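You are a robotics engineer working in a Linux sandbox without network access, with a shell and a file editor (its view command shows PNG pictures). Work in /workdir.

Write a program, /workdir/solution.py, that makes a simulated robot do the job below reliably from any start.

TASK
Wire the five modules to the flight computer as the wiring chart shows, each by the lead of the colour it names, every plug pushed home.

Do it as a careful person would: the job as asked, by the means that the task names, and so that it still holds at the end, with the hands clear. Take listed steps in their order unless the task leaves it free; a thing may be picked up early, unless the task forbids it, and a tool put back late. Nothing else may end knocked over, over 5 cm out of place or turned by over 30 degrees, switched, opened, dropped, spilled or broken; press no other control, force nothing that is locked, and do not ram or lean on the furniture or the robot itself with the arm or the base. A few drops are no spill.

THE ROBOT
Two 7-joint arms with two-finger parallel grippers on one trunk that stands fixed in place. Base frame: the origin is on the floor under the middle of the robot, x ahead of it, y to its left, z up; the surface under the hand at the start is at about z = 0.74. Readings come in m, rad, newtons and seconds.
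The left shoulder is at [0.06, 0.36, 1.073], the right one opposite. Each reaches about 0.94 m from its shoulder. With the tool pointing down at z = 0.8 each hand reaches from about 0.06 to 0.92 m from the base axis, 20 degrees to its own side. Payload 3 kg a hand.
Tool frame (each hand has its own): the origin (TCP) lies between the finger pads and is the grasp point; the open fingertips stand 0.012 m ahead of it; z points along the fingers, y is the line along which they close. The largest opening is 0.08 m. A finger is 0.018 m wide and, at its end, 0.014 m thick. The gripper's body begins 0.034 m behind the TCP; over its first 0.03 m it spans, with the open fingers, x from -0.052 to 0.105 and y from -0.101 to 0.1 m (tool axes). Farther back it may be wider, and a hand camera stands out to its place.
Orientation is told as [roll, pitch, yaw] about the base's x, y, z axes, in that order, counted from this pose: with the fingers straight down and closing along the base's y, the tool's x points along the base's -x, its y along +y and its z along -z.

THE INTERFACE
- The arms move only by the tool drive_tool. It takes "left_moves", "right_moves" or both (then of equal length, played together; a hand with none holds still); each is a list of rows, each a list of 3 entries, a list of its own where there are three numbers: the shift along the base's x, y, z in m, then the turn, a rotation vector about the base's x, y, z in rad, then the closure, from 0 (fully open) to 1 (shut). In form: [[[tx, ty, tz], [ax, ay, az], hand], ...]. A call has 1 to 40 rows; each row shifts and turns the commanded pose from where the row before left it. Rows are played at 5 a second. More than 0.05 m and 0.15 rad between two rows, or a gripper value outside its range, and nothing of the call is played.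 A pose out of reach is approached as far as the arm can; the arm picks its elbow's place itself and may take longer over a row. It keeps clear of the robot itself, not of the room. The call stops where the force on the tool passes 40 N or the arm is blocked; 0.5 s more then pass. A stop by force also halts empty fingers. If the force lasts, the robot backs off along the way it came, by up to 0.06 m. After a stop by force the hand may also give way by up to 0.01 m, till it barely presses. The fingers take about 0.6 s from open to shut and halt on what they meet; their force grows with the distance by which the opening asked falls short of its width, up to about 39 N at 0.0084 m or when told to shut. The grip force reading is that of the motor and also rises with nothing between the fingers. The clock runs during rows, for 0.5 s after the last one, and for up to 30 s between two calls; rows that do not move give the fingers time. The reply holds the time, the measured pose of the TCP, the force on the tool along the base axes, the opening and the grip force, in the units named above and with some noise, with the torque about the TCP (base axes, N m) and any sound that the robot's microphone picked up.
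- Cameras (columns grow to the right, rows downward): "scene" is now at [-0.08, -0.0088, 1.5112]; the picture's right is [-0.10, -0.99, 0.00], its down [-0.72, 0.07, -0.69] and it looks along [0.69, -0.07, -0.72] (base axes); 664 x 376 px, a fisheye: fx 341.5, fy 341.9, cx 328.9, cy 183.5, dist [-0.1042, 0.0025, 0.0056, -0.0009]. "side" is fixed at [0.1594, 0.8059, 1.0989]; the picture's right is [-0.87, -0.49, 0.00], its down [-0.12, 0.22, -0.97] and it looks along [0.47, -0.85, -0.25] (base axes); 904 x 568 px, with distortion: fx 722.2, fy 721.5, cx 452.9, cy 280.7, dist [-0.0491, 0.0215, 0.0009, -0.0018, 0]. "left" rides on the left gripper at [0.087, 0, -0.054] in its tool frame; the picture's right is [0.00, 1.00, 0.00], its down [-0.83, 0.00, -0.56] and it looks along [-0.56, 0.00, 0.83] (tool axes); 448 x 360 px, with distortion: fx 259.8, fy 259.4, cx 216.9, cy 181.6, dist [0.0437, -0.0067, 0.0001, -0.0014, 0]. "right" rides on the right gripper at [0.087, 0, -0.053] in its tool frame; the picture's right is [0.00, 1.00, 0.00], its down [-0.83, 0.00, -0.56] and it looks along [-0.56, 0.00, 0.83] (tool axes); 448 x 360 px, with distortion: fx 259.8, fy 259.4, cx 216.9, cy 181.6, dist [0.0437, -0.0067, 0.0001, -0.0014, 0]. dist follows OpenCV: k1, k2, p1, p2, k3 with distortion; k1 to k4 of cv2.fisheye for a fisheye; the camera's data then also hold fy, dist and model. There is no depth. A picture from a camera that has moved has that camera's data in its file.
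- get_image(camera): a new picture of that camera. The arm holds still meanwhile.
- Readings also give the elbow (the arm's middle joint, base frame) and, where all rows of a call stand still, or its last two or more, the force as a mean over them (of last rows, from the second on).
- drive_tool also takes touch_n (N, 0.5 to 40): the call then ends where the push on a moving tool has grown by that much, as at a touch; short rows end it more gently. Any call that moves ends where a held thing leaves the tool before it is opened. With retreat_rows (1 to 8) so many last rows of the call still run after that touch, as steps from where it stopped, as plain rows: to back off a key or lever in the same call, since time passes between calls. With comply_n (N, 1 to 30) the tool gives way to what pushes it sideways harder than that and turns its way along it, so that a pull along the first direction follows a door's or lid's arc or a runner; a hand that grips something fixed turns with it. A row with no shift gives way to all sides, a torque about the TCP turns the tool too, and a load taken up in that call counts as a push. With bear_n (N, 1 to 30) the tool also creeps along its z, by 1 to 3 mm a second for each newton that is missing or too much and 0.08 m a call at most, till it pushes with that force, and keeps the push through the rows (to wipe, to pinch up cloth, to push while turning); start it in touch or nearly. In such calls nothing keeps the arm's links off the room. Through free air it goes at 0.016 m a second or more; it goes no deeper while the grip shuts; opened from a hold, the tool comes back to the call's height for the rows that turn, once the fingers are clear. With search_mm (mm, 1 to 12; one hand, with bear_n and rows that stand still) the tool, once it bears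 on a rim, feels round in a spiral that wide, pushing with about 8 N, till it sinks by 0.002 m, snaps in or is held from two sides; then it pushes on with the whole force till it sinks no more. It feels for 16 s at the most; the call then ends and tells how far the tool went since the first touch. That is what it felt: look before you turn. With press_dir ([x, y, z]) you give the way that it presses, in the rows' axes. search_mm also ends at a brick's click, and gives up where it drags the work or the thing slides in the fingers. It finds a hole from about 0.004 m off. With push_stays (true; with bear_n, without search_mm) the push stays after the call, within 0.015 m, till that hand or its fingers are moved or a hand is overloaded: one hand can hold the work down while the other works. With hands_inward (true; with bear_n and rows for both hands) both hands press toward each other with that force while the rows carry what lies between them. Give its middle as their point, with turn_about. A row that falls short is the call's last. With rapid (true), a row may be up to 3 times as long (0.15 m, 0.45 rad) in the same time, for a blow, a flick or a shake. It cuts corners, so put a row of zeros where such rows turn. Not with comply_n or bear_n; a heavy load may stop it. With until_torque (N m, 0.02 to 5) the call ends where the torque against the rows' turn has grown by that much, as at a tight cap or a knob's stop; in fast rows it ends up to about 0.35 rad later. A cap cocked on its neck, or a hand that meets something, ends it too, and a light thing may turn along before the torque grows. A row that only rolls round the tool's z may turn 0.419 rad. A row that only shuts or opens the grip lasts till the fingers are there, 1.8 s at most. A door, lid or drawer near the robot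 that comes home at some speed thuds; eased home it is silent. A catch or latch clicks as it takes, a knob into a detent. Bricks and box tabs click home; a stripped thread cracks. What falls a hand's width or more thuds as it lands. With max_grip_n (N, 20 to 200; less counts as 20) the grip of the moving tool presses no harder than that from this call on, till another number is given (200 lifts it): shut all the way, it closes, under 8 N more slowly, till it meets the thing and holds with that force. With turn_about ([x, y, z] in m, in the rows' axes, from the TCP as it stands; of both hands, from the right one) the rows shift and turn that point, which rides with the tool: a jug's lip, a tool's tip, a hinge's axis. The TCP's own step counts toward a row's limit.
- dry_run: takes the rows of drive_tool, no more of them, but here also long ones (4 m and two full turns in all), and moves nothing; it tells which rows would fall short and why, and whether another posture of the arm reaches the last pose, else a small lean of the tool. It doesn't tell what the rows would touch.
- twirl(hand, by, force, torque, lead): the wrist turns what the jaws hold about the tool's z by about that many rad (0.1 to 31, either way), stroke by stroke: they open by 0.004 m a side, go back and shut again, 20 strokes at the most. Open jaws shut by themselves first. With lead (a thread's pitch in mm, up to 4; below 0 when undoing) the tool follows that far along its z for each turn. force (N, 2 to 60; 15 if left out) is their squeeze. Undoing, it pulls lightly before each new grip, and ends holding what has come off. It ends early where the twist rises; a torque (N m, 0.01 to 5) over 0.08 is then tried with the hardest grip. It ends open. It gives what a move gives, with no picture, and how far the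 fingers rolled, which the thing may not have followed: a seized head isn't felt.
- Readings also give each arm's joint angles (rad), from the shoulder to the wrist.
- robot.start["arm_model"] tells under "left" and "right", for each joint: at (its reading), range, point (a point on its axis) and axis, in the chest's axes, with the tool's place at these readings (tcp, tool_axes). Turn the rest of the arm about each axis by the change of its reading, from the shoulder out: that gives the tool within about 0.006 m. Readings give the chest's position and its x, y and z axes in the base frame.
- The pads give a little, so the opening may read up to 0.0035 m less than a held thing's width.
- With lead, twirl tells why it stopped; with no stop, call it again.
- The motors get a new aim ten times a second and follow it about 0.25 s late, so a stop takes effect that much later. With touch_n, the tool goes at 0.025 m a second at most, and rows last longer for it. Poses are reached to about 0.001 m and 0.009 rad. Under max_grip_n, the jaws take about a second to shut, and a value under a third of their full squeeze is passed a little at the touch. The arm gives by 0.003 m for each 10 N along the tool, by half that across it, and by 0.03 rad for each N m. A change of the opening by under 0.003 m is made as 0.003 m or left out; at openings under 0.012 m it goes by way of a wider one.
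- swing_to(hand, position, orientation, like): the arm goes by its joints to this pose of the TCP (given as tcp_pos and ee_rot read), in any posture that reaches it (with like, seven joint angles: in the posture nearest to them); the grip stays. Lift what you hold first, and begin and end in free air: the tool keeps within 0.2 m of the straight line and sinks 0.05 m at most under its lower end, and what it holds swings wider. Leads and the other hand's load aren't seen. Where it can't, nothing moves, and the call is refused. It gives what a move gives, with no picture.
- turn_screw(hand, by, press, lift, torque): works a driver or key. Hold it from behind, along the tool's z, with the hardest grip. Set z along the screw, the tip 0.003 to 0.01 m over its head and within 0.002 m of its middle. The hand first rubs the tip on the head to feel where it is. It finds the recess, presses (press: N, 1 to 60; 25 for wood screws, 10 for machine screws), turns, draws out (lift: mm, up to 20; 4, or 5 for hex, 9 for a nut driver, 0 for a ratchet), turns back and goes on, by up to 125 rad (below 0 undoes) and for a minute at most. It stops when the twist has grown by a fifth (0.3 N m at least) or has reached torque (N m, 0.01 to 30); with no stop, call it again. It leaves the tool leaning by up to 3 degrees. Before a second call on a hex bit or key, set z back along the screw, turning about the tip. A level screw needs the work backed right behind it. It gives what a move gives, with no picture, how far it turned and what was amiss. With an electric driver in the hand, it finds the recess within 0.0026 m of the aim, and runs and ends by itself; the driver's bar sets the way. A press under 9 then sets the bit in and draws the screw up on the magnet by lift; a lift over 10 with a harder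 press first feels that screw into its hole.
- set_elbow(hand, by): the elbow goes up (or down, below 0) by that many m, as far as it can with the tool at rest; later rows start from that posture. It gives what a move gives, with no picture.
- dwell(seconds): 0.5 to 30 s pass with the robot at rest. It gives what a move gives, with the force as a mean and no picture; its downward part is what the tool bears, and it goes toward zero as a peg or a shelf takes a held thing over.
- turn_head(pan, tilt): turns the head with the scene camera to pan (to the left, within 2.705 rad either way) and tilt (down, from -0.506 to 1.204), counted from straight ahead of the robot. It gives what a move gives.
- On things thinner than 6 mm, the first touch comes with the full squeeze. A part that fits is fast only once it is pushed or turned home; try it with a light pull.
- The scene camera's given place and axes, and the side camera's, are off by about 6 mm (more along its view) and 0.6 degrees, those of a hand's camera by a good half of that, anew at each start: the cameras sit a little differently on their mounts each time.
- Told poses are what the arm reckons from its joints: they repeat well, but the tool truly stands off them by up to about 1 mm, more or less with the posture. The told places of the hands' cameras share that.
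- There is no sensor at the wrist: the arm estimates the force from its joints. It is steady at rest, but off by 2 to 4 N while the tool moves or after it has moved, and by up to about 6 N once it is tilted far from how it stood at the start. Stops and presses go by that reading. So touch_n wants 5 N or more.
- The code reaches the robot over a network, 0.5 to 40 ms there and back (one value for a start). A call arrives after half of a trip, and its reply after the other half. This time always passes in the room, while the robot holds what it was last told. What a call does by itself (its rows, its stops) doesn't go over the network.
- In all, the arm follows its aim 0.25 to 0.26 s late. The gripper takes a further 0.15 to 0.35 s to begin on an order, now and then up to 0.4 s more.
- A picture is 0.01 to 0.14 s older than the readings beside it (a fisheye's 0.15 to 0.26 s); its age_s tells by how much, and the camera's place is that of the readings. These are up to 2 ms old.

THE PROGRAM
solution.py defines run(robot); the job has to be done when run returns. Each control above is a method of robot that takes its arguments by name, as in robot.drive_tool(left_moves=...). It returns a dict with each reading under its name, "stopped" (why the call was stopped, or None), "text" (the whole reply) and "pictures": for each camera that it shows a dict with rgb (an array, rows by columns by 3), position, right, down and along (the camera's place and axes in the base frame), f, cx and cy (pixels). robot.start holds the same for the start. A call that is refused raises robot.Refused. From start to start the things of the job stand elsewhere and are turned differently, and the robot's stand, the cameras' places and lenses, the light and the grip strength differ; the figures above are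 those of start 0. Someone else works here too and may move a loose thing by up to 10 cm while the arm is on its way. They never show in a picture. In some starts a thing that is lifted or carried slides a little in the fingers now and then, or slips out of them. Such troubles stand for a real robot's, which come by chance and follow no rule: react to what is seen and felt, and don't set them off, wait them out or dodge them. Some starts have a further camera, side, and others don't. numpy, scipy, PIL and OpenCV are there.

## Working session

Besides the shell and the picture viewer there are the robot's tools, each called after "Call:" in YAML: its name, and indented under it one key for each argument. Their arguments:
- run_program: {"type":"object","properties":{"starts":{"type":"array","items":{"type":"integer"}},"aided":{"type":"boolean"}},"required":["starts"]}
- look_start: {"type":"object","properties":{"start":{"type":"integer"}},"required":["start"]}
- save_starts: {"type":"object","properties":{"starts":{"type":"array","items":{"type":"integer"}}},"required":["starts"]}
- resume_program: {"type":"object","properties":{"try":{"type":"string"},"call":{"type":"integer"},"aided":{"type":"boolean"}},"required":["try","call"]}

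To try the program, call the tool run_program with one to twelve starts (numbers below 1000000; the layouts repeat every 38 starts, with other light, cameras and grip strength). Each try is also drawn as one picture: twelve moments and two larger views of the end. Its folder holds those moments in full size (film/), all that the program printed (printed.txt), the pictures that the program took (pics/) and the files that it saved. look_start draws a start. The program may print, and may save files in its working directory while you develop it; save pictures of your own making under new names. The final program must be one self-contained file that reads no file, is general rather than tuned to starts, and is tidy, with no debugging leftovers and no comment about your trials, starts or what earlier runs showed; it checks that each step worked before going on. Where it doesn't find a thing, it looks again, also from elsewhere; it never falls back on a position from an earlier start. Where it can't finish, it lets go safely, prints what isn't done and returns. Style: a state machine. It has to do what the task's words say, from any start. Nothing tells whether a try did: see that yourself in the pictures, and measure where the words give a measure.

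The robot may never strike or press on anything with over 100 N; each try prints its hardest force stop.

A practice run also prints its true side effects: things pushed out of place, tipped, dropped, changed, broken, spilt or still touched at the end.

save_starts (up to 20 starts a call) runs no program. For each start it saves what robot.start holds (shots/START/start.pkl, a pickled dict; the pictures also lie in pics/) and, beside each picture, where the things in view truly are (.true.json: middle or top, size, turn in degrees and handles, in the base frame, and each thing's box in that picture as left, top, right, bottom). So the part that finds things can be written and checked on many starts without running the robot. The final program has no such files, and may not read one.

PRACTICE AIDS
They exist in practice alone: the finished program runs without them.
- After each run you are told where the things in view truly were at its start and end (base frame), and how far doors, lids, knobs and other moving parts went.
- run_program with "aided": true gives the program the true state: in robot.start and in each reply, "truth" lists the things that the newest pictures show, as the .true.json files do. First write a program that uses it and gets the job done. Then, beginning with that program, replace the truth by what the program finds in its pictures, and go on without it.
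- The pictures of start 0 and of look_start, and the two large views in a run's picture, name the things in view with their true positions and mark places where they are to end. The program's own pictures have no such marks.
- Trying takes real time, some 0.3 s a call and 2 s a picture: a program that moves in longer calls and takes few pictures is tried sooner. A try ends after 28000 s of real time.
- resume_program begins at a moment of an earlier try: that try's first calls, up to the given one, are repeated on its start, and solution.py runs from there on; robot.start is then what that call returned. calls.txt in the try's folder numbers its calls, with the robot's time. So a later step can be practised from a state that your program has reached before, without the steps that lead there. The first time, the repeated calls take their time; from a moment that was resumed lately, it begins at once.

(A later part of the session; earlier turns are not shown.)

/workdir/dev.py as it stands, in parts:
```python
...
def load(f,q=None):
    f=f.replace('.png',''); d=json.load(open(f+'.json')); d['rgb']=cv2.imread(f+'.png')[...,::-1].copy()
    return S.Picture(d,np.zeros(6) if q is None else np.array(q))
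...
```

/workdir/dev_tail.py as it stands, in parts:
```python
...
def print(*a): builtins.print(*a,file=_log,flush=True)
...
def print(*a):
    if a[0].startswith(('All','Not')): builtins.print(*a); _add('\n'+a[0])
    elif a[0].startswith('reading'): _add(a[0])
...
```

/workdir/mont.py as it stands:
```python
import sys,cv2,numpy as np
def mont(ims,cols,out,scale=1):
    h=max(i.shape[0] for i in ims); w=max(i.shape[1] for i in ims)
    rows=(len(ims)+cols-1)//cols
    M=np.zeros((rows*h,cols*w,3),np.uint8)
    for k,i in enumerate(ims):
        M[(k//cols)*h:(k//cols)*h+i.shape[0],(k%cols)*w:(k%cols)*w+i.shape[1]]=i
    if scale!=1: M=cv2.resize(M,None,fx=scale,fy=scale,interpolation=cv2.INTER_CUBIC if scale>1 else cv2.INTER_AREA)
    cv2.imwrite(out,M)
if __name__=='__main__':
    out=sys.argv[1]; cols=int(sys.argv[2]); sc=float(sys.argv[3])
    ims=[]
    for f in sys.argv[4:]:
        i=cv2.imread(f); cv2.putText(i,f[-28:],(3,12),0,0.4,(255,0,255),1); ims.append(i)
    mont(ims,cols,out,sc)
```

```bash
cd /workdir && cat src/c_plugs.py
```

```text
# ---------------------------------------------------------------- finding the plugs

@dataclass
class Unit:
    """The computer or a module: the middle of its face, its width and its depth."""
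    face: np.ndarray
    width: float
    depth: float

    def corners(self, low, high, ahead=0.0, beside=0.0):
        x, y, half = self.face[0], self.face[1], self.width / 2 + beside
        return np.array(list(itertools.product((x - ahead, x + self.depth), (y - half, y + half),
                                               (low, high))))

    def height(self, points, margin):
        """How high the unit, with whatever stands on it, may be at points."""
        steps = [(0, self.width / 2, UNIT_TOP), (0.025, self.width / 2, UNIT_TOP + 0.008)]
        if self.width < 0.1:
            steps += [(0.01, self.width / 2 + 0.013, TABLE + 0.015), (0.021, 0.025, UNIT_TOP + 0.013),
                      (0.028, 0.018, UNIT_TOP + 0.021), (0.052, 0.025, UNIT_TOP + 0.05)]
        behind, aside = points[:, 0] - self.face[0], abs(points[:, 1] - self.face[1])
        return np.max([top * ((behind > start - margin) & (behind < self.depth + margin)
                              & (aside < half + margin)) for start, half, top in steps], 0)


@dataclass
class Plug:
    """A plug as seen: the middle of its body; its x axis points along the nose."""
    colour: str
    centre: np.ndarray
    angles: np.ndarray
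    score: float = 0.0

    @property
    def kind(self):
        return LEADS[self.colour]

    @property
    def heading(self):
        return self.angles[2]

    @property
    def on_side(self):
        return abs(self.angles[0]) > np.pi / 4

    @property
    def askew(self):
        """Whether it stands on an edge, neither flat nor on its side."""
        return abs(np.sin(2 * self.angles[0])) > 0.4

    @property
    def section(self):
        """The body's width and height as it lies."""
        roll = self.angles[0] if self.askew else self.on_side * np.pi / 2
        return abs(turn((roll, 0, 0)))[1:, 1:] @ (self.kind.width, self.kind.height)

    def point(self, along, across=0.0):
        return self.centre + turn((0, *self.angles[1:])) @ vec(along, across, 0)

    def top(self):
        """Points all over the top of its strain relief, body and nose, with a margin."""
        (width, height), nose = self.section, self.kind.nose
        parts = ((-0.025, -0.015, 0.007, 0.007), (-0.015, 0.015, width, height),
                 (0.015, 0.015 + nose[0], nose[1], nose[2]))
        points = [(along, across, tall / 2) for first, last, wide, tall in parts
                  for along in np.arange(first, last, 0.001)
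                  for across in np.arange(-wide / 2 - 0.002, wide / 2 + 0.0025, 0.001)]
        return self.centre + np.array(points) @ turn((0, *self.angles[1:])).T


class Sight:
    """A picture sorted into the leads' colours; the units and the fingers are left out."""

    def __init__(self, picture, units):
        self.picture = picture
        self.grey = picture.logs.mean(2)
        chroma = picture.logs - self.grey[..., None]
        chroma -= np.median(chroma[::4, ::4], (0, 1))
        clear = picture.clear * self.outside(units, TABLE + 0.016)
        self.layers = {}
        for colour, kind in LEADS.items():
            if kind.chroma:
                layer = tint(chroma, kind)
                alike = [unit for unit in units if np.mean(picture.sample(
                    grid(unit.face - vec(0, 0.02, 0.012), (0, 0.004, 0), (0, 0, 0), 11, 1), layer)) > 0.2]
                self.layers[colour] = layer * clear * self.outside(alike, TABLE)
        plain = np.clip(2 - np.linalg.norm(cv2.blur(chroma, (3, 3)), axis=2) / 0.14, 0, 1)
        self.pale = self.grey - self.ground(plain * picture.clear * self.outside(units, TABLE))
        self.layers["white"] = np.clip(self.pale / 0.3, 0, 1) * plain * clear

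    def outside(self, units, low):
        mask = np.ones_like(self.grey)
        for unit in units:
            for corners in (unit.corners(low, UNIT_TOP, 0.001, 0.002),
                            unit.corners(low, UNIT_TOP + 0.02, -0.012, 0.012)):
                if np.all((corners - self.picture.place) @ self.picture.axes[2] > 0.02):
                    hull = cv2.convexHull(np.int32(self.picture.project(corners)))
                    cv2.fillConvexPoly(mask, hull, 0)
        return mask

    def ground(self, weight):
        """The bare table's brightness, which changes slowly over the picture."""
        def smooth(layer):
            small = cv2.resize(layer, None, fx=0.25, fy=0.25, interpolation=cv2.INTER_AREA)
            return cv2.resize(cv2.GaussianBlur(small, (0, 0), 5), layer.shape[::-1])

        trust = weight + 1e-4
        for _ in range(3):
            level = smooth(self.grey * trust) / smooth(trust)
            trust = weight * np.exp(-((self.grey - level) / 0.15) ** 2) + 1e-4
        return level

    def sample(self, points, colour):
        return self.picture.sample(points, self.layers[colour])


def plug_stencil(kind, heading, step):
    """Weights that give about 1 on a plug with that heading and less than 0.5 on a cable."""
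    x, y = np.mgrid[-25:26, -25:26] * step
    along = x * np.cos(heading) + y * np.sin(heading)
    aside = abs(y * np.cos(heading) - x * np.sin(heading))
    ahead = 0.016 if kind.chroma else 0.025
    body = abs(along) < BODY_LENGTH / 2 - 0.001
    parts = ((0.8, body & (aside < kind.width / 2) & (aside > 0.002)),
             (0.2, (along < -0.015) & (along > -0.03) & (aside < 0.003)),
             (-0.6, body & (aside > kind.width / 2 + 0.005) & (aside < kind.width / 2 + 0.009)),
             (-0.2, (along > ahead) & (along < ahead + 0.01) & (aside < 0.006)),
             (-0.2, (along < -0.018) & (along > -0.026) & (aside > 0.006) & (aside < 0.011)))
    return sum(weight * part / part.sum() for weight, part in parts).astype(np.float32)


class TableMap:
    """The leads on the table, from pictures taken high above it."""
    STEP = 0.0015

    def __init__(self, sights, units):
        face, ys = units[0].face[0], [unit.face[1] for unit in units]
        self.corner = vec(face - 0.33, min(ys) - 0.2, TABLE + 0.009)
        columns = round((max(ys) - min(ys) + 0.43) / self.STEP)
        self.points = grid(self.corner, (0, self.STEP, 0), (self.STEP, 0, 0), columns, 268)
        weights = [sight.picture.sample(self.points, sight.picture.clear)
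                   / np.linalg.norm(self.points - sight.picture.place, axis=2) ** 12 for sight in sights]
        total = np.sum(weights, 0) + 1e-6
        self.layers = {colour: np.float32(sum(sight.sample(self.points, colour) * weight
                                              for sight, weight in zip(sights, weights)) / total)
                       for colour in LEADS}
        brown = np.uint8(255 * np.minimum(self.layers["red"] + self.layers["yellow"], 1))
        self.floor = cv2.dilate(np.uint8(cv2.medianBlur(brown, 41) > 30), np.ones((9, 9))) > 0
        self.floor[:10] = True

    def plugs(self, colour, count=4):
        """The places that look most like a plug of a colour, the best first."""
        headings = np.arange(-np.pi, np.pi, np.pi / 12)
        scores = np.array([cv2.filter2D(self.layers[colour], -1,
                                        plug_stencil(LEADS[colour], heading, self.STEP))
                           for heading in headings])
        best, found = scores.max(0) * ~self.floor, []
        for _ in range(count):
            row, column = np.unravel_index(best.argmax(), best.shape)
            centre = self.points[row, column] - vec(0, 0, 0.002)
            angles = vec(0, 0, headings[scores[:, row, column].argmax()])
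            found.append(Plug(colour, centre, angles, float(best[row, column])))
            best[np.linalg.norm(self.points - centre, axis=2) < 0.028] = 0
        return found

    def room(self, colour):
        """For each point of the table, the distance to its edge or to a lead of another colour."""
        taken = (np.max([self.layers[other] for other in LEADS if other != colour], 0) > 0.45) | self.floor
        return cv2.distanceTransform(np.uint8(~taken), cv2.DIST_L2, 3) * self.STEP


BOX_CORNERS = np.array(list(itertools.product((-0.5, 0.5), repeat=3)))
BOX_EDGES = np.array([pair for pair in itertools.combinations(range(8), 2)
                      if np.sum(BOX_CORNERS[pair[0]] != BOX_CORNERS[pair[1]]) == 1])
EDGE_FACES = np.sign(BOX_CORNERS[BOX_EDGES].sum(1))


def box_edges(picture, slopes, centres, axes, size):
    """For many poses of a box: per edge, the picture's slope inward and if it is on the outline."""
    corners = picture.project(centres[:, None] + np.einsum("nij,kj->nki", axes, BOX_CORNERS * size))
    eye = np.einsum("nij,ni->nj", axes, picture.place - centres)
    outline = np.sum(eye[:, None] * EDGE_FACES > size / 2, 2) == 1
    first, last = corners[:, BOX_EDGES[:, 0]], corners[:, BOX_EDGES[:, 1]]
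    normal = (last - first)[..., ::-1] * (1, -1)
    normal *= np.sign(np.sum(normal * (corners.mean(1, keepdims=True) - first), 2, keepdims=True))
    along = np.linspace(0.1, 0.9, 7)[:, None]
    pixels = np.float32(first[:, :, None] + along * (last - first)[:, :, None]).reshape(len(axes), -1, 2)
    slope = cv2.remap(slopes, pixels, None, cv2.INTER_LINEAR).reshape(len(axes), 12, 7, 2)
    length = np.linalg.norm(normal, axis=2)
    inward = np.einsum("nekd,ned->nek", slope, normal / np.maximum(length, 1e-6)[..., None])
    return inward, outline, length


def slopes_of(layer, blur):
    """The picture's gradient, scaled so that a sharp step of 1 gives about 1."""
    smooth = cv2.GaussianBlur(np.float32(layer), (0, 0), blur)
    return np.dstack(np.gradient(smooth)[::-1]) * np.float32(2.5 * np.hypot(blur, 1))


def outline_scorer(sights, colour, on_side, blur):
    """A function that tells for many poses how well a plug's outline fits the pictures (0 to 1)."""
    kind = LEADS[colour]
    order = [0, 2, 1] if on_side else [0, 1, 2]
    body, nose = vec(BODY_LENGTH, kind.width, kind.height)[order] - 0.0005, np.array(kind.nose)[order]
    views = [(sight.picture, slopes_of(sight.grey, blur),
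              slopes_of(sight.layers[colour] if kind.chroma else sight.pale / 0.35, blur))
             for sight in sights]
    on_top = EDGE_FACES[:, 2] > 0

    def score(centres, axes):
        total = 0.0
        for picture, grey_slopes, own_slopes in views:
            inward, outline, length = box_edges(picture, own_slopes, centres, axes, body)
            weight = length * (outline if kind.chroma else np.maximum(0.5 * outline, on_top))
            total += np.sum(np.tanh(1.2 * inward).mean(2) * weight, 1) / weight.sum(1)
            nose_centres = centres + axes[:, :, 0] * (BODY_LENGTH + nose[0]) / 2
            inward, outline, length = box_edges(picture, grey_slopes, nose_centres, axes, nose)
            weight = length * outline * (EDGE_FACES[:, 0] >= 0)
            total += 0.25 * np.sum(abs(np.tanh(4 * inward).mean(2)) * weight, 1) / weight.sum(1)
        return total / len(views)

    return score


def search(scorers, start, spread):
    """Cross-entropy search, with one scorer after the other; gives (best, its score)."""
    random = np.random.default_rng(0)
    mean, covariance = np.array(start, float), np.diag(np.square(spread))
    for scorer in scorers:
        for _ in range(5):
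            trials = random.multivariate_normal(mean, covariance, 300, method="cholesky")
            best = trials[np.argsort(scorer(trials))[-40:]]
            covariance = 0.7 * np.cov((best - mean).T, bias=True) + 0.3 * covariance \
                + 0.5 * np.outer(best.mean(0) - mean, best.mean(0) - mean)
            mean = best.mean(0)
    return mean, float(scorers[-1](mean[None])[0])


def fit_plug(sights, guess, doubts=0):
    """A plug's pose from close views. The more doubts that it lies flat, the likelier its side."""
    kind, fits = guess.kind, []
    for on_side in (False, True)[:1 + (kind.width > kind.height)]:
        size = vec(BODY_LENGTH, kind.width, kind.height)[[0, 2, 1] if on_side else [0, 1, 2]]

        def resting(outline, size=size):
            def score(poses):
                axes = turn(poses[:, 3:])
                gap = poses[:, 2] - abs(axes[:, 2]) @ size / 2 - TABLE
                lift = poses[:, 2] - size[2] / 2 - TABLE
                return outline(poses[:, :3], axes) - 20 * np.maximum(-gap - 0.0007, 0) - 3 * abs(lift)
            return score

        scorers = [resting(outline_scorer(sights, guess.colour, on_side, blur)) for blur in (2.5, 1.4, 0.7)]
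        start = np.r_[guess.centre[:2], TABLE + size[2] / 2 + 0.001, 0, 0, guess.heading]
        pose, score = search(scorers, start, (0.003, 0.003, 0.003, 0.12, 0.1, 0.15))
        pose[3] = wrap(2 * pose[3] + on_side * np.pi) / 2
        fits.append(Plug(guess.colour, pose[:3], vec(pose[3], pose[4], wrap(pose[5])), score))
    bonus = 0.05 * min(doubts - 1, 2) if kind.width - kind.height < 0.002 else 0.04 * min(doubts, 2) - 0.02
    return max(fits, key=lambda plug: plug.score + bonus * plug.on_side)


def colour_at(sight, centre, axes):
    """The lead's colour that shows most on the top of a plug's body, or None."""
    points = grid(centre + axes @ vec(-0.012, -0.004, 0.006), 0.002 * axes[:, 1], 0.002 * axes[:, 0], 5, 8)
    shares = {colour: sight.sample(points, colour).mean() for colour in LEADS}
    colour = max(shares, key=lambda name: shares[name] * (1 if LEADS[name].chroma else 0.5))
    return colour if shares[colour] > 0.25 else None


def fit_seated_plug(sight, colour, socket):
    """The plug in a socket, and how far its body stands off the socket."""
    def placed(poses):
        axes = turn(poses[:, 3:] * (0, 0, 1))
        return socket + poses[:, :3] * (0, 1, 1) - axes[:, :, 0] * (BODY_LENGTH / 2 + poses[:, :1]), axes

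    def seated(outline):
        return lambda poses: outline(*placed(poses)) - abs(poses[:, 1:]) @ (20, 20, 0.1)

    scorers = [seated(outline_scorer([sight], colour, False, blur)) for blur in (2.5, 1.4, 0.8)]
    pose, score = search(scorers, (0.002, 0, 0, 0), (0.003, 0.001, 0.0005, 0.2))
    return Plug(colour, placed(pose[None])[0][0], vec(0, 0, pose[3]), score), pose[0]


def find_clutter(sights, plug):
    """Points along the middles of the cables that lie round a plug."""
    step, heights = 0.001, TABLE + np.arange(0.001, 0.04, 0.001)
    axes = turn((0, 0, plug.heading))
    plane = grid(plug.centre * (1, 1, 0) - axes @ vec(0.04, 0.04, 0),
                 step * axes[:, 1], step * axes[:, 0], 81, 81)
    space = plane + heights[:, None, None, None] * vec(0, 0, 1)
    pixels = [np.float32(sight.picture.project(space)).reshape(-1, 81, 2) for sight in sights]
    clutter = []
    for colour in LEADS:
        seen = np.array([cv2.remap(cv2.GaussianBlur(np.float32(sight.layers[colour]), (0, 0), 1.6),
                                   where, None, cv2.INTER_LINEAR) for sight, where in zip(sights, pixels)])
        agreed = np.prod(seen, 0).reshape(space.shape[:3]) ** (1 / len(sights))
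        best = agreed.max(0)
        peak = np.maximum(agreed - 0.93 * best, 0) + 1e-9
        points = plane + (np.tensordot(heights, peak, 1) / peak.sum(0))[..., None] * vec(0, 0, 1)
        points = points[(best > 0.42) & (best > 0.88 * cv2.dilate(best, np.ones((5, 5))))]
        along, aside, _ = ((points - plug.centre) @ axes).T
        own = (abs(aside) < plug.section[0] / 2 + 0.004) & (colour == plug.colour)
        nose = (along > 0.012) & (along < 0.03) & (abs(aside) < 0.009) & (colour == "white")
        clutter.append(points[~own & ~nose])
    return np.vstack(clutter)
```

```bash
cd /workdir && cat dev_tail.py build.sh sub.py hist.py exp.py; cat e8.py; ls runs | tail -8
```

```text
import pickle, builtins, traceback, time
_t0=time.time()
_log=open('log.txt','w')
def print(*a): builtins.print(*a,file=_log,flush=True)
def _add(x): _log.write(x); _log.flush()
def _mm(v): return '('+' '.join(f'{x*1e3:.1f}' for x in v)+')'
def _dg(v): return '('+' '.join(f'{np.degrees(x):.0f}' for x in v)+')'
class Spy:
    def __init__(s,robot): s.r=robot; s.start=robot.start; s.Refused=robot.Refused; s.log=[]; s.tag=''; s.truth=None; s.n=0; s.t=0; s.job=None
    def __getattr__(s,n): return getattr(s.r,n)
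    def swing_to(s,**k): s.n+=1; _add(' ~'); return s.r.swing_to(**k)
    def drive_tool(s,**k):
        o=s.r.drive_tool(**k); s.n+=1; s.t=o['time_s']; j=s.job
        h=' '.join(l[7:] for l in o['text'].splitlines() if l.startswith('heard'))
        side='left' if 'left_moves' in k else 'right'; st=(o['stopped'] or '').split('): ')[-1]
        st='T' if 'changed by as much' in st else 'sank' if 'sank' in st else st[:22]
        p=np.array(o[side+'_tcp_pos'])
        if 'bear_n' in k: st='S'+st
        if h or st:
            if s.tag=='push_home': x=_mm(p-(j.socket.places[side]+vec(-BODY_LENGTH/2,0,0.001)-j.grip.offset))
            else: x=f'z{(p[2]-TABLE)*1e3:.1f}'
            _add(f" <{st}{' '+h if h else ''}{x}>")
        return o
    def get_image(s,camera):
        o=s.r.get_image(camera=camera); s.n+=1; s.truth=o.get('truth')
        h=s.job.hands[camera=='right']; d=dict(o['pictures'][camera]); d['rgb']=cv2.imencode('.jpg',d['rgb'],[1,97,cv2.IMWRITE_JPEG_SAMPLING_FACTOR,cv2.IMWRITE_JPEG_SAMPLING_FACTOR_444])[1]
        s.log.append(dict(n=s.n,tag=s.tag,side=camera,pic=d,truth=s.truth,pos=h.position,ang=h.angles,op=h.opening,plug=s.job.plug and dict(colour=s.job.plug.colour,centre=s.job.plug.centre,angles=s.job.plug.angles),offset=s.job.grip and s.job.grip.offset)); return o
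def _true(robot,colour,c):
    T=[t for t in robot.truth or [] if t['name']==colour+' plug']
    return min(T,key=lambda t:np.linalg.norm(t['centre']-c)) if T else None
_fsp=fit_seated_plug
def fit_seated_plug(sight,colour,place):
    p,g=_fsp(sight,colour,place); _add(f' {colour[0]}'+('-' if p.score<.25 else '+' if p.score>.45 and g<.0012 else f'{g*1e3:.1f}/{p.score:.2f}')); return p,g
def _wrap(name):
    f=getattr(Job,name)
    def g(j):
        r=j.robot; r.tag=name; n=r.n; nxt=None; r.count[name]=r.count.get(name,0)+1
        if name in 'rake drag dangle put_down push_again'.split(): _add(' | '+name.upper())
        if name in('check_all',): _add(f'\nc{n} CHECK')
        try: nxt=f(j); return nxt
        except (Trouble,r.Refused) as e: _add(f' !!{str(e)[4:34]}'); raise
        finally:
            h=j.hand; p=j.plug
            if name=='survey' and j.units: _add('survey '+_mm(j.units[0].face))
            if name=='look_over' and nxt==j.inspect: _add(f"\nc{n} {p.colour} {j.socket.name[4].upper()}{' PARK'*j.parking} D{j.away(p)*1e3:.0f} y{(p.centre[1]-j.units[0].face[1])*1e3:.0f}"+(f" sc{p.score:.2f}" if p.score<.62 else ''))
            if name=='inspect':
                _add(f" {h.side[0]}{_dg(p.angles)}"+(f" sc{p.score:.2f}" if p.score<.62 else '')); t=_true(r,p.colour,p.centre)
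                if t:
                    top=(t['foot_top_z'][1]-TABLE-p.kind.height)*1e3; e=p.centre-t['centre']
                    _add((f" top{top:.0f}" if top>1.5 else '')+(' err'+_mm(e) if np.linalg.norm(e)>.0032 else ''))
            if name=='decide' and nxt==j.pick_up:
                g=j.grip; _add(' | g'+'D'*(g.depth<.01)+(f" lean{np.degrees(g.angles[0]):.0f}" if g.angles[0] else '')+(' tilt' if g.tilt else '')+(' back' if abs(wrap(g.angles[2]-p.heading))>1 else '')+(f" al{g.along*1e3:.0f}" if g.along!=-.0015 else '')+(f" snag{g.snag:.0f}" if g.snag>.5 else ''))
            if name=='decide' and nxt==j.drag and j.away(p)>.07: _add(f" snag{j.grip and round(j.grip.snag)}")
            if name=='pick_up' and abs(h.opening-p.kind.width+.0008)>.0005: _add(f" op{(h.opening-p.kind.width)*1e3:.1f}")
            if name=='bring_near' and nxt:
                t=_true(r,p.colour,h.position)
                if t:
                    e=turn(h.angles).T@(t['centre']-h.position)-j.grip.offset
                    if np.linalg.norm(e[1:])>.0013 or abs(t['tilt']-90)>3: _add(f" held{_mm(e)}t{t['tilt']-90}")
    g.__name__=name; setattr(Job,name,g)
for _n in 'survey look_over inspect decide rake drag dangle pick_up bring_near push_home put_down set_down recover check_all push_again'.split(): _wrap(_n)
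def print(*a):
    if a[0].startswith(('All','Not')): builtins.print(*a); _add('\n'+a[0])
    elif a[0].startswith('reading'): _add(a[0])
def run(robot):
    robot=Spy(robot); robot.count={}; j=robot.job=Job(robot)
    try: j.run()
    except Exception: builtins.print(traceback.format_exc()[-600:])
    finally:
        builtins.print('t',round(robot.t),{k:v for k,v in robot.count.items() if k in 'look_over rake drag dangle push_home put_down recover check_all'.split()})
        pickle.dump((dict(units=[(u.face,u.width,u.depth) for u in j.units],mount={h.side:h.mount for h in j.hands},sockets=[(s.colour,s.places) for s in j.sockets]),robot.log),open('data2.pkl','wb'))
#!/bin/bash
cd /workdir; if [ "$1" = final ]; then cat src/*.py > solution.py; else cat src/*.py dev_tail.py > solution.py; fi; python3 -m py_compile solution.py && wc -l solution.py
def sub(f,a,b):
    f={'a':'src/a_base.py','b':'src/b_survey.py','c':'src/c_plugs.py','d':'src/d_grip.py','e':'src/e_job.py'}.get(f,f)
    s=open(f).read(); assert s.count(a)==1,(f,s.count(a),a); open(f,'w').write(s.replace(a,b))
import sys
from dev import *
run=sys.argv[1]; lo,hi=int(sys.argv[2]),int(sys.argv[3]); y0,y1=(int(sys.argv[4]),int(sys.argv[5])) if len(sys.argv)>4 else (550,-550)
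f=float(sys.argv[6]) if len(sys.argv)>6 else .6
info,log=data2(run); L=[x for x in log if x['tag']=='look_over']; I=[]
for i in range(0,len(L)-2,3):
    if lo<=L[i]['n']<=hi:
        t=topview(info,L[i:i+3])[:,550-y0:550-y1].copy(); t=cv2.resize(t,None,fx=f,fy=f,interpolation=cv2.INTER_AREA); cv2.putText(t,str(L[i]['n']),(3,t.shape[0]-6),0,.5,(0,0,0),2); I.append(t)
N=max(1,1350//I[0].shape[1])
while len(I)%N: I.append(I[0]*0)
cv2.imwrite('/tmp/a.png',np.vstack([np.hstack(I[i:i+N]) for i in range(0,len(I),N)]))
"""exp.py RUN N 'python code defining experiment(j)': builds a solution.py that continues a try from call N."""
import sys,pickle,subprocess,numpy as np
run,n,code=sys.argv[1],int(sys.argv[2]),sys.argv[3]
subprocess.run('./build.sh >/dev/null',shell=True)
info,log=pickle.load(open(f'runs/{run}/data2.pkl','rb'))
T=[t for x in [x for x in log if x['n']>n and x['tag']=='look_over'][:3] for t in x['truth']]
so=[]
for c,p in info['sockets']:
    pl=np.mean(list(p.values()),0)
    so.append((c,{k:v.tolist() for k,v in p.items()},any(t['name']==c+' plug' and np.linalg.norm(np.array(t['centre'])-pl+(.014,0,0))<.006 for t in T)))
s=open('solution.py').read()
s+=f'''
def _setup(j):
    j.units=[Unit(vec(*f),w,d) for f,w,d in {[(u[0].tolist(),u[1],u[2]) for u in info['units']]}]
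    for h in j.hands: h.mount=vec(*{ {k:v.tolist() for k,v in info['mount'].items()} }[h.side]); h.first_joints=[0.11,-0.34,0.129,2.386,0.049,1.094,0.209] if h.side=='left' else [0.176,-0.311,0.141,2.442,0.051,1.009,0.284]
    for c,p,f in {so}:
        j.sockets.append(Socket('',c,{{k:vec(*v) for k,v in p.items()}},f)); k=j.sockets[-1]; k.name='the computer' if abs(k.place[1]-j.units[0].face[1])<.12 else 'its module'
    experiment(j); return j.look_over
Job.survey=_setup
{code}
_run=run
def run(robot):
    _run(robot); builtins.print(open('log.txt').read()[-1500:])
'''
open('solution.py','w').write(s)
def experiment(j):
    global MOST_ERRANDS
    MOST_ERRANDS=N; j.check_all=lambda:None
    def ch(es):
        e=[e for e in es if e[0].colour==COL]
        if not e: raise KeyError('done')
        return e[0],False
    j.choose=ch
034_start12
035_start12
036_start12
037_start12
038_start12
039_start12
040_start12
041_start12
```

```bash
cd /workdir && cat runs/026_start17/log.txt | cut -c1-170 | head -50; echo; cat runs/026_start12/log.txt | cut -c1-170 | head -30; cat dev.py | head -60
```

```text
 ~ ~survey (735.2 84.0 773.8) ~
c80 blue C D43 y53 ~ l(-3 -4 92) | g lean-10 al10 | PUT_DOWN <the held thing left thz74.8> !!plug was held back or slipped 
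c101 blue C D37 y56 l(-0 0 93) | g lean-10 snag1 | PUT_DOWN <Tz21.7> <Tz21.7>
c121 blue C D168 y4 l(-4 -0 94) | gD <T(-6.6 -0.3 -0.7)> < snap(-1.2 -0.2 -0.5)>
c145 yellow C D45 y259 l(-1 -5 97) | g lean-10 al-12 <Tz20.5> | PUT_DOWN <Tz20.5> <Tz20.4>
c167 yellow C D141 y259 l(-9 -1 106) | gD <T(-7.3 -0.1 -0.4)> <Ssank snap(-2.0 0.7 0.4)> <T(-0.7 0.2 -0.6)>
c193 white C D60 y-124 l(1 1 -89) | g lean10 | PUT_DOWN <Tz20.7> <Tz19.7>
c214 blue M PARK D48 y-374 r(-2 -1 -70) | g lean10 al-20 | PUT_DOWN <Tz21.4>
c236 red C D152 y185 l(-0 2 91) | gD <T(-6.3 -0.0 -0.8)> < snap(-0.5 -0.3 -0.6)>
c262 white C D168 y-100 l(-6 5 -118) top5 snag25 | DRAG <Tz25.6> <the force on the tool z25.5>
c278 white C D165 y-109 l(4 3 -118) top2 | g lean10 al10 snag1 | PUT_DOWN <Tz21.7>
c299 white C D172 y-88 l(3 3 -112) top6 | g lean10 snag1 | PUT_DOWN
c319 white C D124 y-115 l(9 1 -88) top5 | gD held(-0.1 -0.5 3.1)t8 <T(-8.8 -0.7 0.4)> <S(-8.1 9.1 0.1)> <S(-8.0 5.2 -8.1)> !!white plug did not go home | PUT_DOWN <Tz15.8
c350 white C D130 y-112 l(-43 2 -105) top13 | g op-8.7 | PUT_DOWN <Tz24.9> ~
c371 white C D124 y-130 l(-83 -1 -93) top10 | TIP_OVER
c388 white C D126 y-131 l(-76 -0 -94) top11 | TIP_OVER
c404 green C D216 y-112 l(7 0 -87) | gD <T(-9.5 -0.4 -0.8)> <Ssank(-4.1 -0.4 -0.2)> <T snap(0.3 -0.4 -1.2)>
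c430 yellow M D165 y-221 r(3 1 -103) top3 | g lean5 | PUT_DOWN
c451 yellow M D186 y-265 r(1 -2 -92) | gD <T(-5.6 0.9 -0.2)> < snap(0.1 1.1 -0.7)>
c475 green M D236 y329 l(-1 -4 93) | gD held(-0.3 -0.2 -0.8)t-4 <T(-8.6 -0.0 0.7)> <Ssank(-4.3 -0.5 1.0)> < snap(0.4 -0.1 -0.0)> ~
c502 red M PARK D124 y-286 r(1 -0 -75) | g | PUT_DOWN
c525 blue M D128 y-395 r(-3 -2 -70) snag24 | DRAG <Tz29.2> ~
c541 blue M D126 y-398 r(0 -2 -78) | g lean-5 | PUT_DOWN
c563 blue M D162 y-358 r(1 0 -88) | g al2 snag2 <T(-5.3 0.5 -0.7)> < snap(-0.0 0.7 -0.3)>
c587 white M D101 y239 l(-0 -0 89) | g lean-5 | PUT_DOWN <Tz19.5>
c609 white M D135 y271 l(0 -2 95) | gD held(0.1 0.1 0.1)t4 <T(-9.2 -0.1 -0.1)> <Ssank(-4.2 -0.6 -1.6)> <T snap(0.1 -0.2 -1.5)>
c634 red M D140 y-371 r(22 -0 -113) top4 | gD <T(-10.6 0.5 0.2)> <Ssank(-5.2 0.7 0.7)> < snap(-0.3 0.8 0.3)>
c660 white C D63 y-103 l(1 14 -67) top8 | g lean10 tilt !!left hand falls short of its g op10.0 ~
c676 white C D63 y-104 l(3 18 -66) top8 | g lean10 tilt al10 | PUT_DOWN <Tz76.1> !!plug was held back or slipped  <Tz33.5> <Tz29.9> ~
c698 white C D140 y-95 l(88 -10 -124) top15 | g op-8.7 | PUT_DOWN
c720 white C D183 y-59 l(-90 0 -116) top8 | TIP_OVER
c736 white C D172 y-73 l(88 -0 -102) top8 | TIP_OVER ~
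c752 white C D174 y-74 l(87 0 -103) top9 | gD op-8.5 | PUT_DOWN < thudz126.0>
c773 white C D165 y-97 l(90 1 -74) top8 | gD al10 op-8.5 | PUT_DOWN ~
c793 white C D183 y-46 l(-90 -0 -127) top8 | TIP_OVER
c810 white C D171 y-73 l(90 0 -105) top8 | gD op-8.5 | PUT_DOWN ~
c830 white C D188 y-79 l(-88 0 -110) top8 | TIP_OVER <the force on the tool z34.5>
c847 white C D178 y-86 l(90 -0 -105) top8 | TIP_OVER
c863 white C D180 y-85 l(-90 1 -111) top8 | gD op-8.5 | PUT_DOWN ~
c883 white C D188 y-53 l(-90 -0 -117) top8 | TIP_OVER < popz74.4>
c900 CHECK r30.9/0.33 b+ y+ r3.3/0.68 | PUSH_AGAIN <Tz45.0>
c918 CHECK r- b+ y+ r+ g+ b+ w- y+ g+ w+
c940 red M D36 y-385 r(-2 1 -37) top5 | g lean10 | PUT_DOWN <Tz18.7>
c961 red M D138 y-431 r(-0 1 -81) | gD <T(-5.9 1.0 -0.7)> < snap(0.4 1.1 -0.3)>
c985 white C D148 y-113 l(90 0 -82) top8 | TIP_OVER
c1002 white C D138 y-112 l(73 13 -78) top19 | TIP_OVER
c1018 white C D141 y-112 l(74 12 -79) top18 | gD op-8.7 | PUT_DOWN <Tz21.5> ~
c1039 white C D178 y-65 l(-90 0 -117) top8 | TIP_OVER
c1056 white C D182 y-70 l(-88 -0 -114) top8 | gD op-8.5 | PUT_DOWN
c1076 white C D182 y-64 l(-90 -1 -119) top8 | TIP_OVER ~

 ~ ~survey (684.5 -14.6 773.6) ~
c80 blue M D39 y-400 r(-2 -1 -90) | RAKE
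c98 white M D30 y274 l(-2 1 79) | RAKE | DRAG <Tz27.6> ~
c115 white M D45 y277 l(-1 0 82) | RAKE
c132 white M D70 y278 l(-2 -2 91) | g lean-10 | PUT_DOWN <Tz21.2> <Tz21.2> ~
c153 white M D141 y256 l(-0 -2 104) | gD <T(-7.6 0.2 -0.5)> <Ssank(-2.5 -1.1 -0.5)> < snap(2.1 -1.0 -0.9)>
c179 blue C D45 y82 l(-2 -2 91) | g lean-10 | PUT_DOWN <Tz21.6>
c200 blue C D127 y46 l(-7 -0 92) | g <T(-5.0 -0.5 -0.4)> < snap(-0.3 -0.8 -0.5)>
c224 yellow C D180 y187 l(-2 -3 97) | g <T(-4.9 -0.6 -0.4)> < snap(0.1 -0.6 -0.3)>
c248 red C D186 y62 r(-2 -2 83) | g <T(-5.3 -0.4 -0.4)> < snap(-0.6 0.0 -0.2)>
c274 white C D123 y-115 r(2 0 -81) | g al20 | PUT_DOWN
c295 white C D149 y-59 r(39 2 -110) top11 | gD al10 op2.2 | PUT_DOWN ~
c315 white C D127 y-85 r(6 1 -99) top4 | g op0.7 held(-0.4 -0.5 2.4)t0 <T(-8.4 0.3 -0.7)> <Ssank(-2.9 0.1 -0.7)> < snap(2.0 0.4 -0.9)>
c341 green C D233 y-167 r(-0 -2 -90) | g tilt al20 snag1 | PUT_DOWN
c361 green C D127 y-128 r(-1 -2 -80) | gD <T(-5.8 0.1 -0.0)> < snap(0.1 0.2 -0.2)>
c385 yellow M D129 y-287 r(1 -1 -77) | gD held(-0.3 -0.4 1.4)t0 <T(-6.6 0.1 0.0)> <S(-3.8 0.1 -4.5)> <T snap(0.9 -0.0 -3.7)>
c410 blue M D8 y-238 r(-0 -0 83) sc0.50 | RAKE | DRAG <Tz31.0>
c426 blue M D16 y-244 r(86 -2 -100) top2 | RAKE | DRAG <Tz30.9>
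c442 blue M D26 y-248 r(88 -2 -93) | RAKE
c458 blue M D69 y-278 r(87 1 -97) | TIP_OVER
c474 blue M D75 y-284 r(-2 1 -100) | g lean10 op-1.5 | PUT_DOWN <Tz19.9> ~
c496 blue M D141 y-364 r(-88 2 -117) | TIP_OVER ~
c513 blue M D144 y-361 r(-86 1 -121) | gD op-1.8 | PUT_DOWN <Tz17.0> ~
c535 green M D204 y322 ~ l(-1 -2 79) | gD <T(-5.3 -0.5 -0.7)> < snap(-0.0 -0.4 -0.3)> ~
c563 red M D218 y-154 r(1 2 -100) | gD <T(-6.0 0.4 -1.0)> < snap(-0.5 0.2 -0.7)>
c590 blue M D139 y-359 r(-87 1 -120) | TIP_OVER
c606 blue M D144 y-358 r(-88 1 -125) | TIP_OVER ~
c622 blue M D141 y-358 r(-87 1 -125) | gD op-1.8 | PUT_DOWN ~
c643 blue M D127 y-365 r(-88 1 -119) | TIP_OVER ~
c660 blue M D125 y-365 r(-87 1 -119) | TIP_OVER ~
import json,glob,cv2,numpy as np,sys,types,pickle,time
from mont import mont
def module(parts='abcde'):
    src=''.join(open(f).read() for f in sorted(glob.glob('/workdir/src/*.py')) if f.split('/')[-1][0] in parts)
    m=types.ModuleType('sol'); sys.modules['sol']=m; open('/tmp/sol_dev.py','w').write(src); exec(compile(src,'/tmp/sol_dev.py','exec'),m.__dict__); return m
S=module()
def load(f,q=None):
    f=f.replace('.png',''); d=json.load(open(f+'.json')); d['rgb']=cv2.imread(f+'.png')[...,::-1].copy()
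    return S.Picture(d,np.zeros(6) if q is None else np.array(q))
def data(run):
    info,log=pickle.load(open(glob.glob(f'/workdir/runs/{run}/data.pkl')[0],'rb'))
    for x in log: x['p']=S.Picture(x['pic'],info[x['side']]['mount'] if x['side'] in info else np.zeros(6))
    return info,log
def bgr(x): return np.ascontiguousarray(x[...,::-1])
STARTS=(2,3,7,11,15,16,20,26)
def units(m): return [S.Unit(m.copy(),.226,.076)]+[S.Unit(m+S.vec(0,d,0),.058,.066) for d in(.3,.19,-.19,-.29,-.39)]
def tplugs(truth,col):
    ld=[x for x in truth if x['name']==col+' lead']; out=[]
    for t in truth:
        if t['name']==col+' plug':
            c=np.array(t['centre']); h=np.radians(t['yaw']+90)
            if ld:
                e=min(np.array(ld[0]['corners']),key=lambda e:np.linalg.norm(e-c)); d=c-e; h2=np.arctan2(d[1],d[0])
                if abs(S.wrap(h-h2))>.2: h=h2
            out.append((c,h,t))
    return out
PAL=dict(white=(255,255,255),green=(0,255,0),yellow=(0,255,255),blue=(255,90,0),red=(0,0,255))
def paint(layers): return np.uint8(np.clip(sum(layers[c][...,None]*np.array(PAL[c]) for c in PAL),0,255))
def data2(run):
    info,log=pickle.load(open(f'/workdir/runs/{run}/data2.pkl','rb'))
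    info['U']=[S.Unit(*u) for u in info['units']]
    for x in log:
        x['pic']['rgb']=cv2.imdecode(x['pic']['rgb'],1); x['p']=S.Picture(x['pic'],info['mount'][x['side']])
    return info,log
def after(log,n,tag,k=3): return [x for x in log if x['n']>n and x['tag']==tag][:k]
def crop(x,c,w=150,h=120,f=2):
    u,v=x['p'].project(np.array(c)); return cv2.resize(cv2.getRectSubPix(bgr(x['p'].rgb),(w,h),(float(u),float(v))),None,fx=f,fy=f,interpolation=cv2.INTER_CUBIC)
def topview(info,xs,step=.001):
    face=info['U'][0].face
    pts=S.grid(S.vec(face[0]+.03,face[1]+.55,S.TABLE+.005),(0,-step,0),(-step,0,0),int(1.1/step),int(.34/step))
    W=[x['p'].sample(pts,x['p'].clear)/np.linalg.norm(pts-x['p'].place,axis=2)**30 for x in xs]
    k=np.argmax(W,0); I=np.array([x['p'].sample(pts,bgr(x['p'].rgb)) for x in xs])
    return np.take_along_axis(I,k[None,...,None],0)[0]
```

```bash
cd /workdir && python3 hist.py 026_start17 0 760 520 -560 .4
```

```text
(no output)
```

View /tmp/a.png

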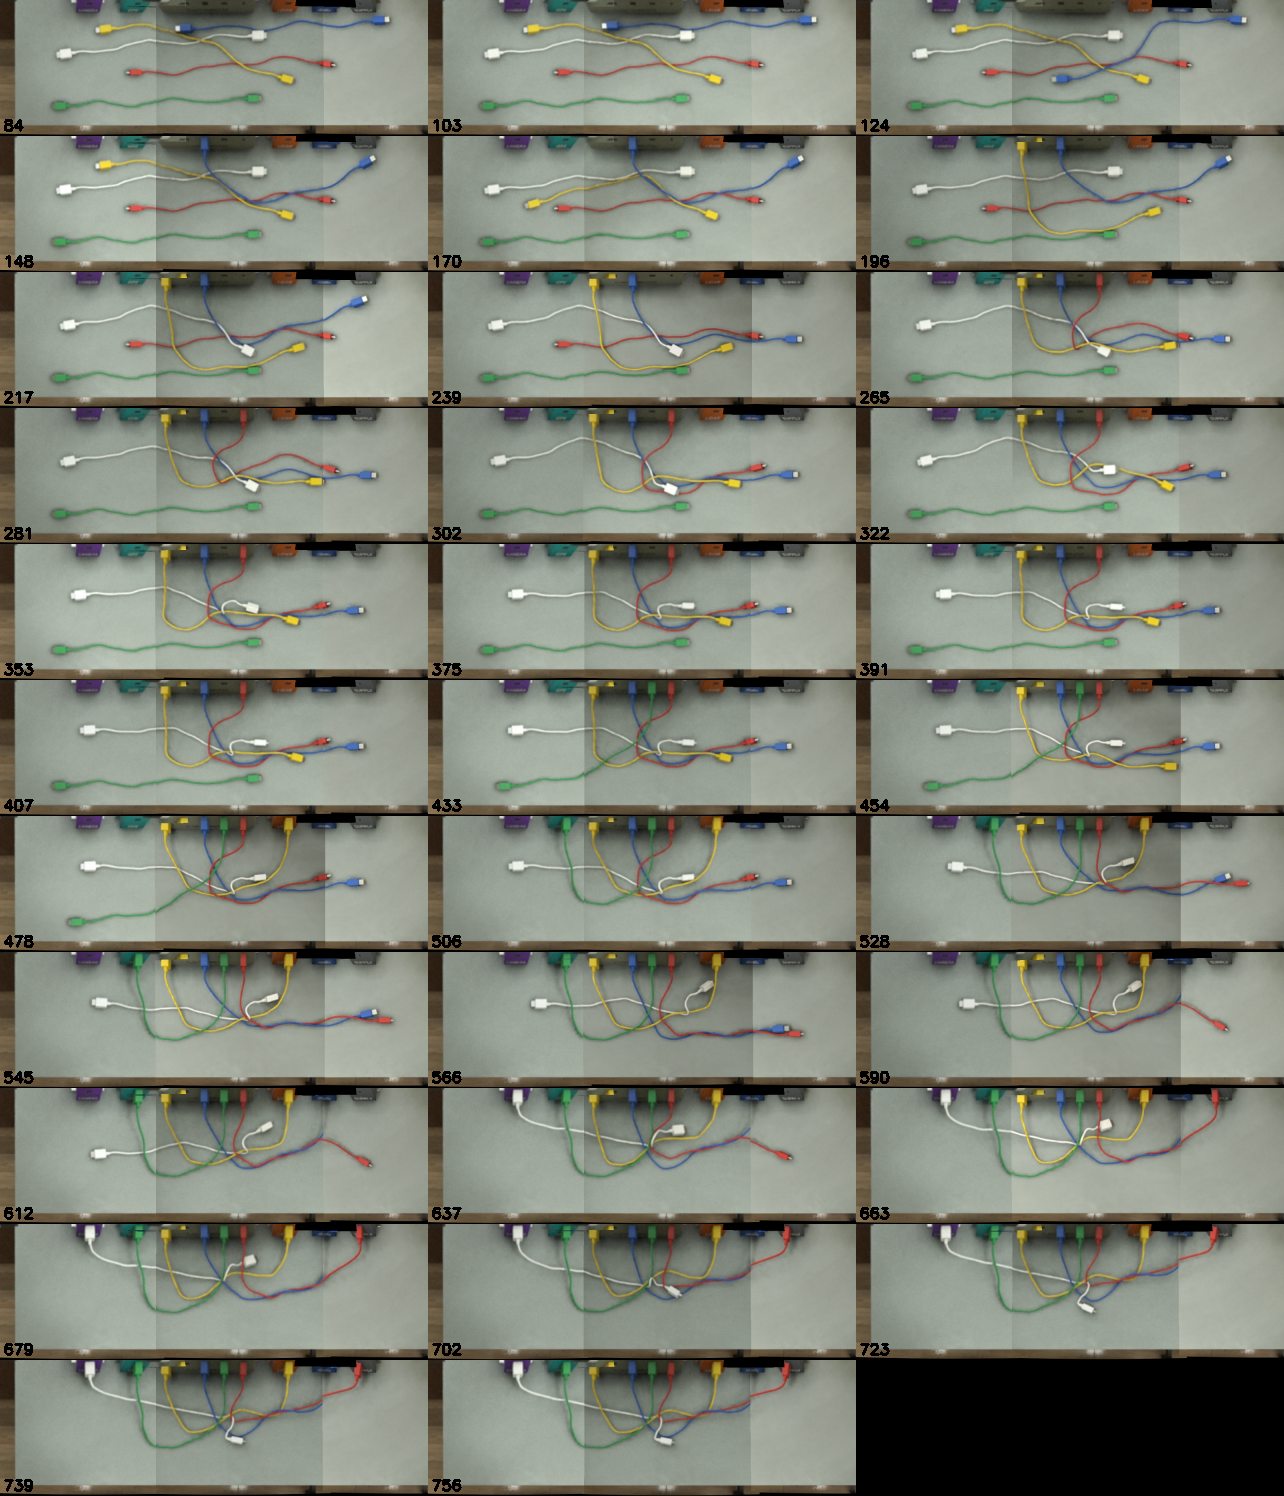

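```bash
cd /workdir; ls shots | tr '\n' ' '; python3 - <<'E'
import cv2,numpy as np,glob
I=[cv2.imread(glob.glob(f'shots/{s}/pics/*scene.png')[0]) for s in (3,7,16,26)]
cv2.imwrite('/tmp/a.png',np.vstack([np.hstack(I[:2]),np.hstack(I[2:])]))
E
```

```text
0 1 10 11 12 13 14 15 16 17 18 19 2 20 21 22 23 24 25 26 27 28 29 3 30 31 32 33 34 35 36 37 4 5 6 7 8 9 
```

View /tmp/a.png

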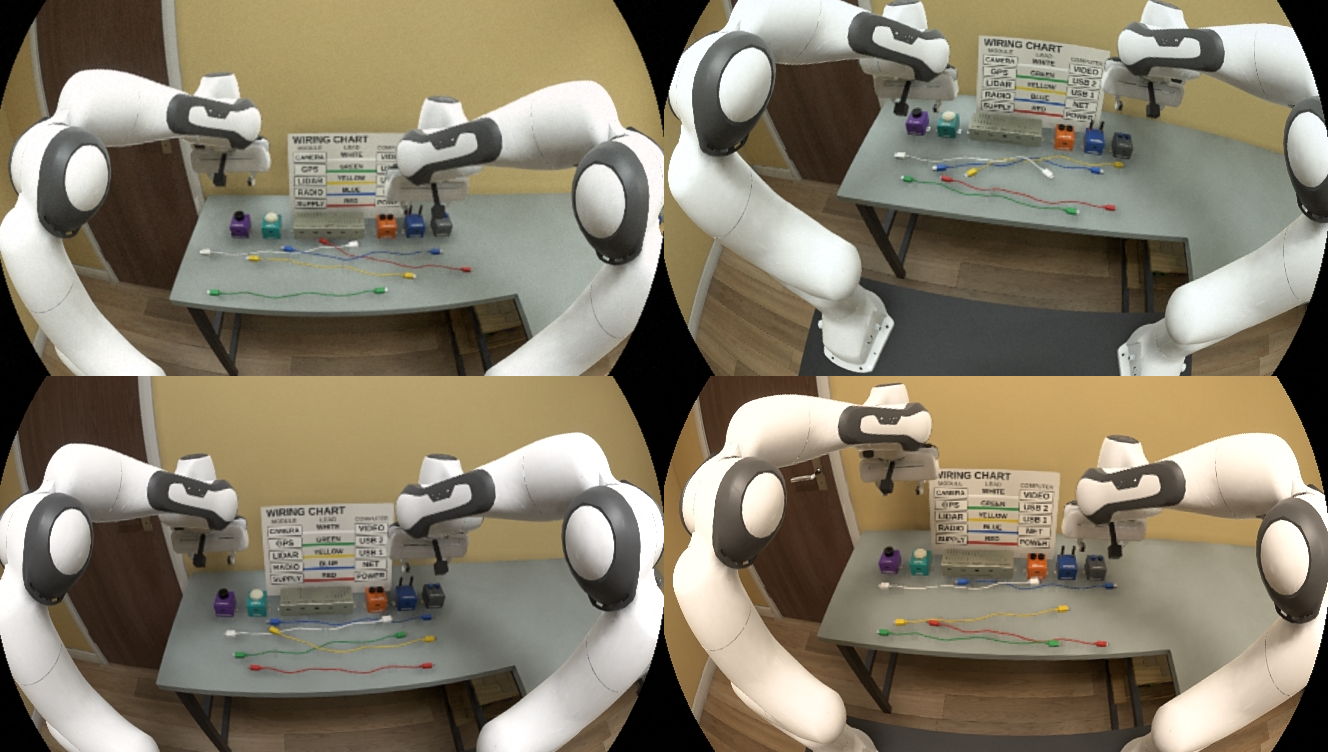

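```bash
cd /workdir && python3 - <<'E'
import json,glob,numpy as np
for s in range(38):
    T={}
    for f in glob.glob(f'shots/{s}/pics/*.true.json'):
        d=json.load(open(f)); d=d if isinstance(d,list) else d.get('things',d)
        for t in d:
            T[(t['name'],tuple(np.round(t['centre'],2)))]=t
    ch=[t for t in T.values() if 'chart' in t['name']]
    co=[t for t in T.values() if 'computer' in t['name']]
    if s==0: print({t['name'] for t in T.values()})
    c=np.array((ch or co)[0]['centre']); face=c[0]-.174; y0=c[1]
    o=f'{s:2d} f{face*1e3:.0f} y{y0*1e3:4.0f} '
    for col in 'white green yellow blue red'.split():
        P=sorted([t['centre'] for t in T.values() if t['name']==col+' plug'],key=lambda p:-p[1])
        o+=col[0]+' '+' '.join(f'{(face-p[0])*1e3:.0f},{(p[1]-y0)*1e3:.0f}' for p in P)+' | '
    print(o)
E
```

```text
{'white lead', 'yellow lead', 'green lead', 'red lead', 'yellow plug', 'blue lead', 'blue plug', 'white plug', 'red plug', 'green plug'}Traceback (most recent call last):
  File "<stdin>", line 11, in <module>
IndexError: list index out of range
```

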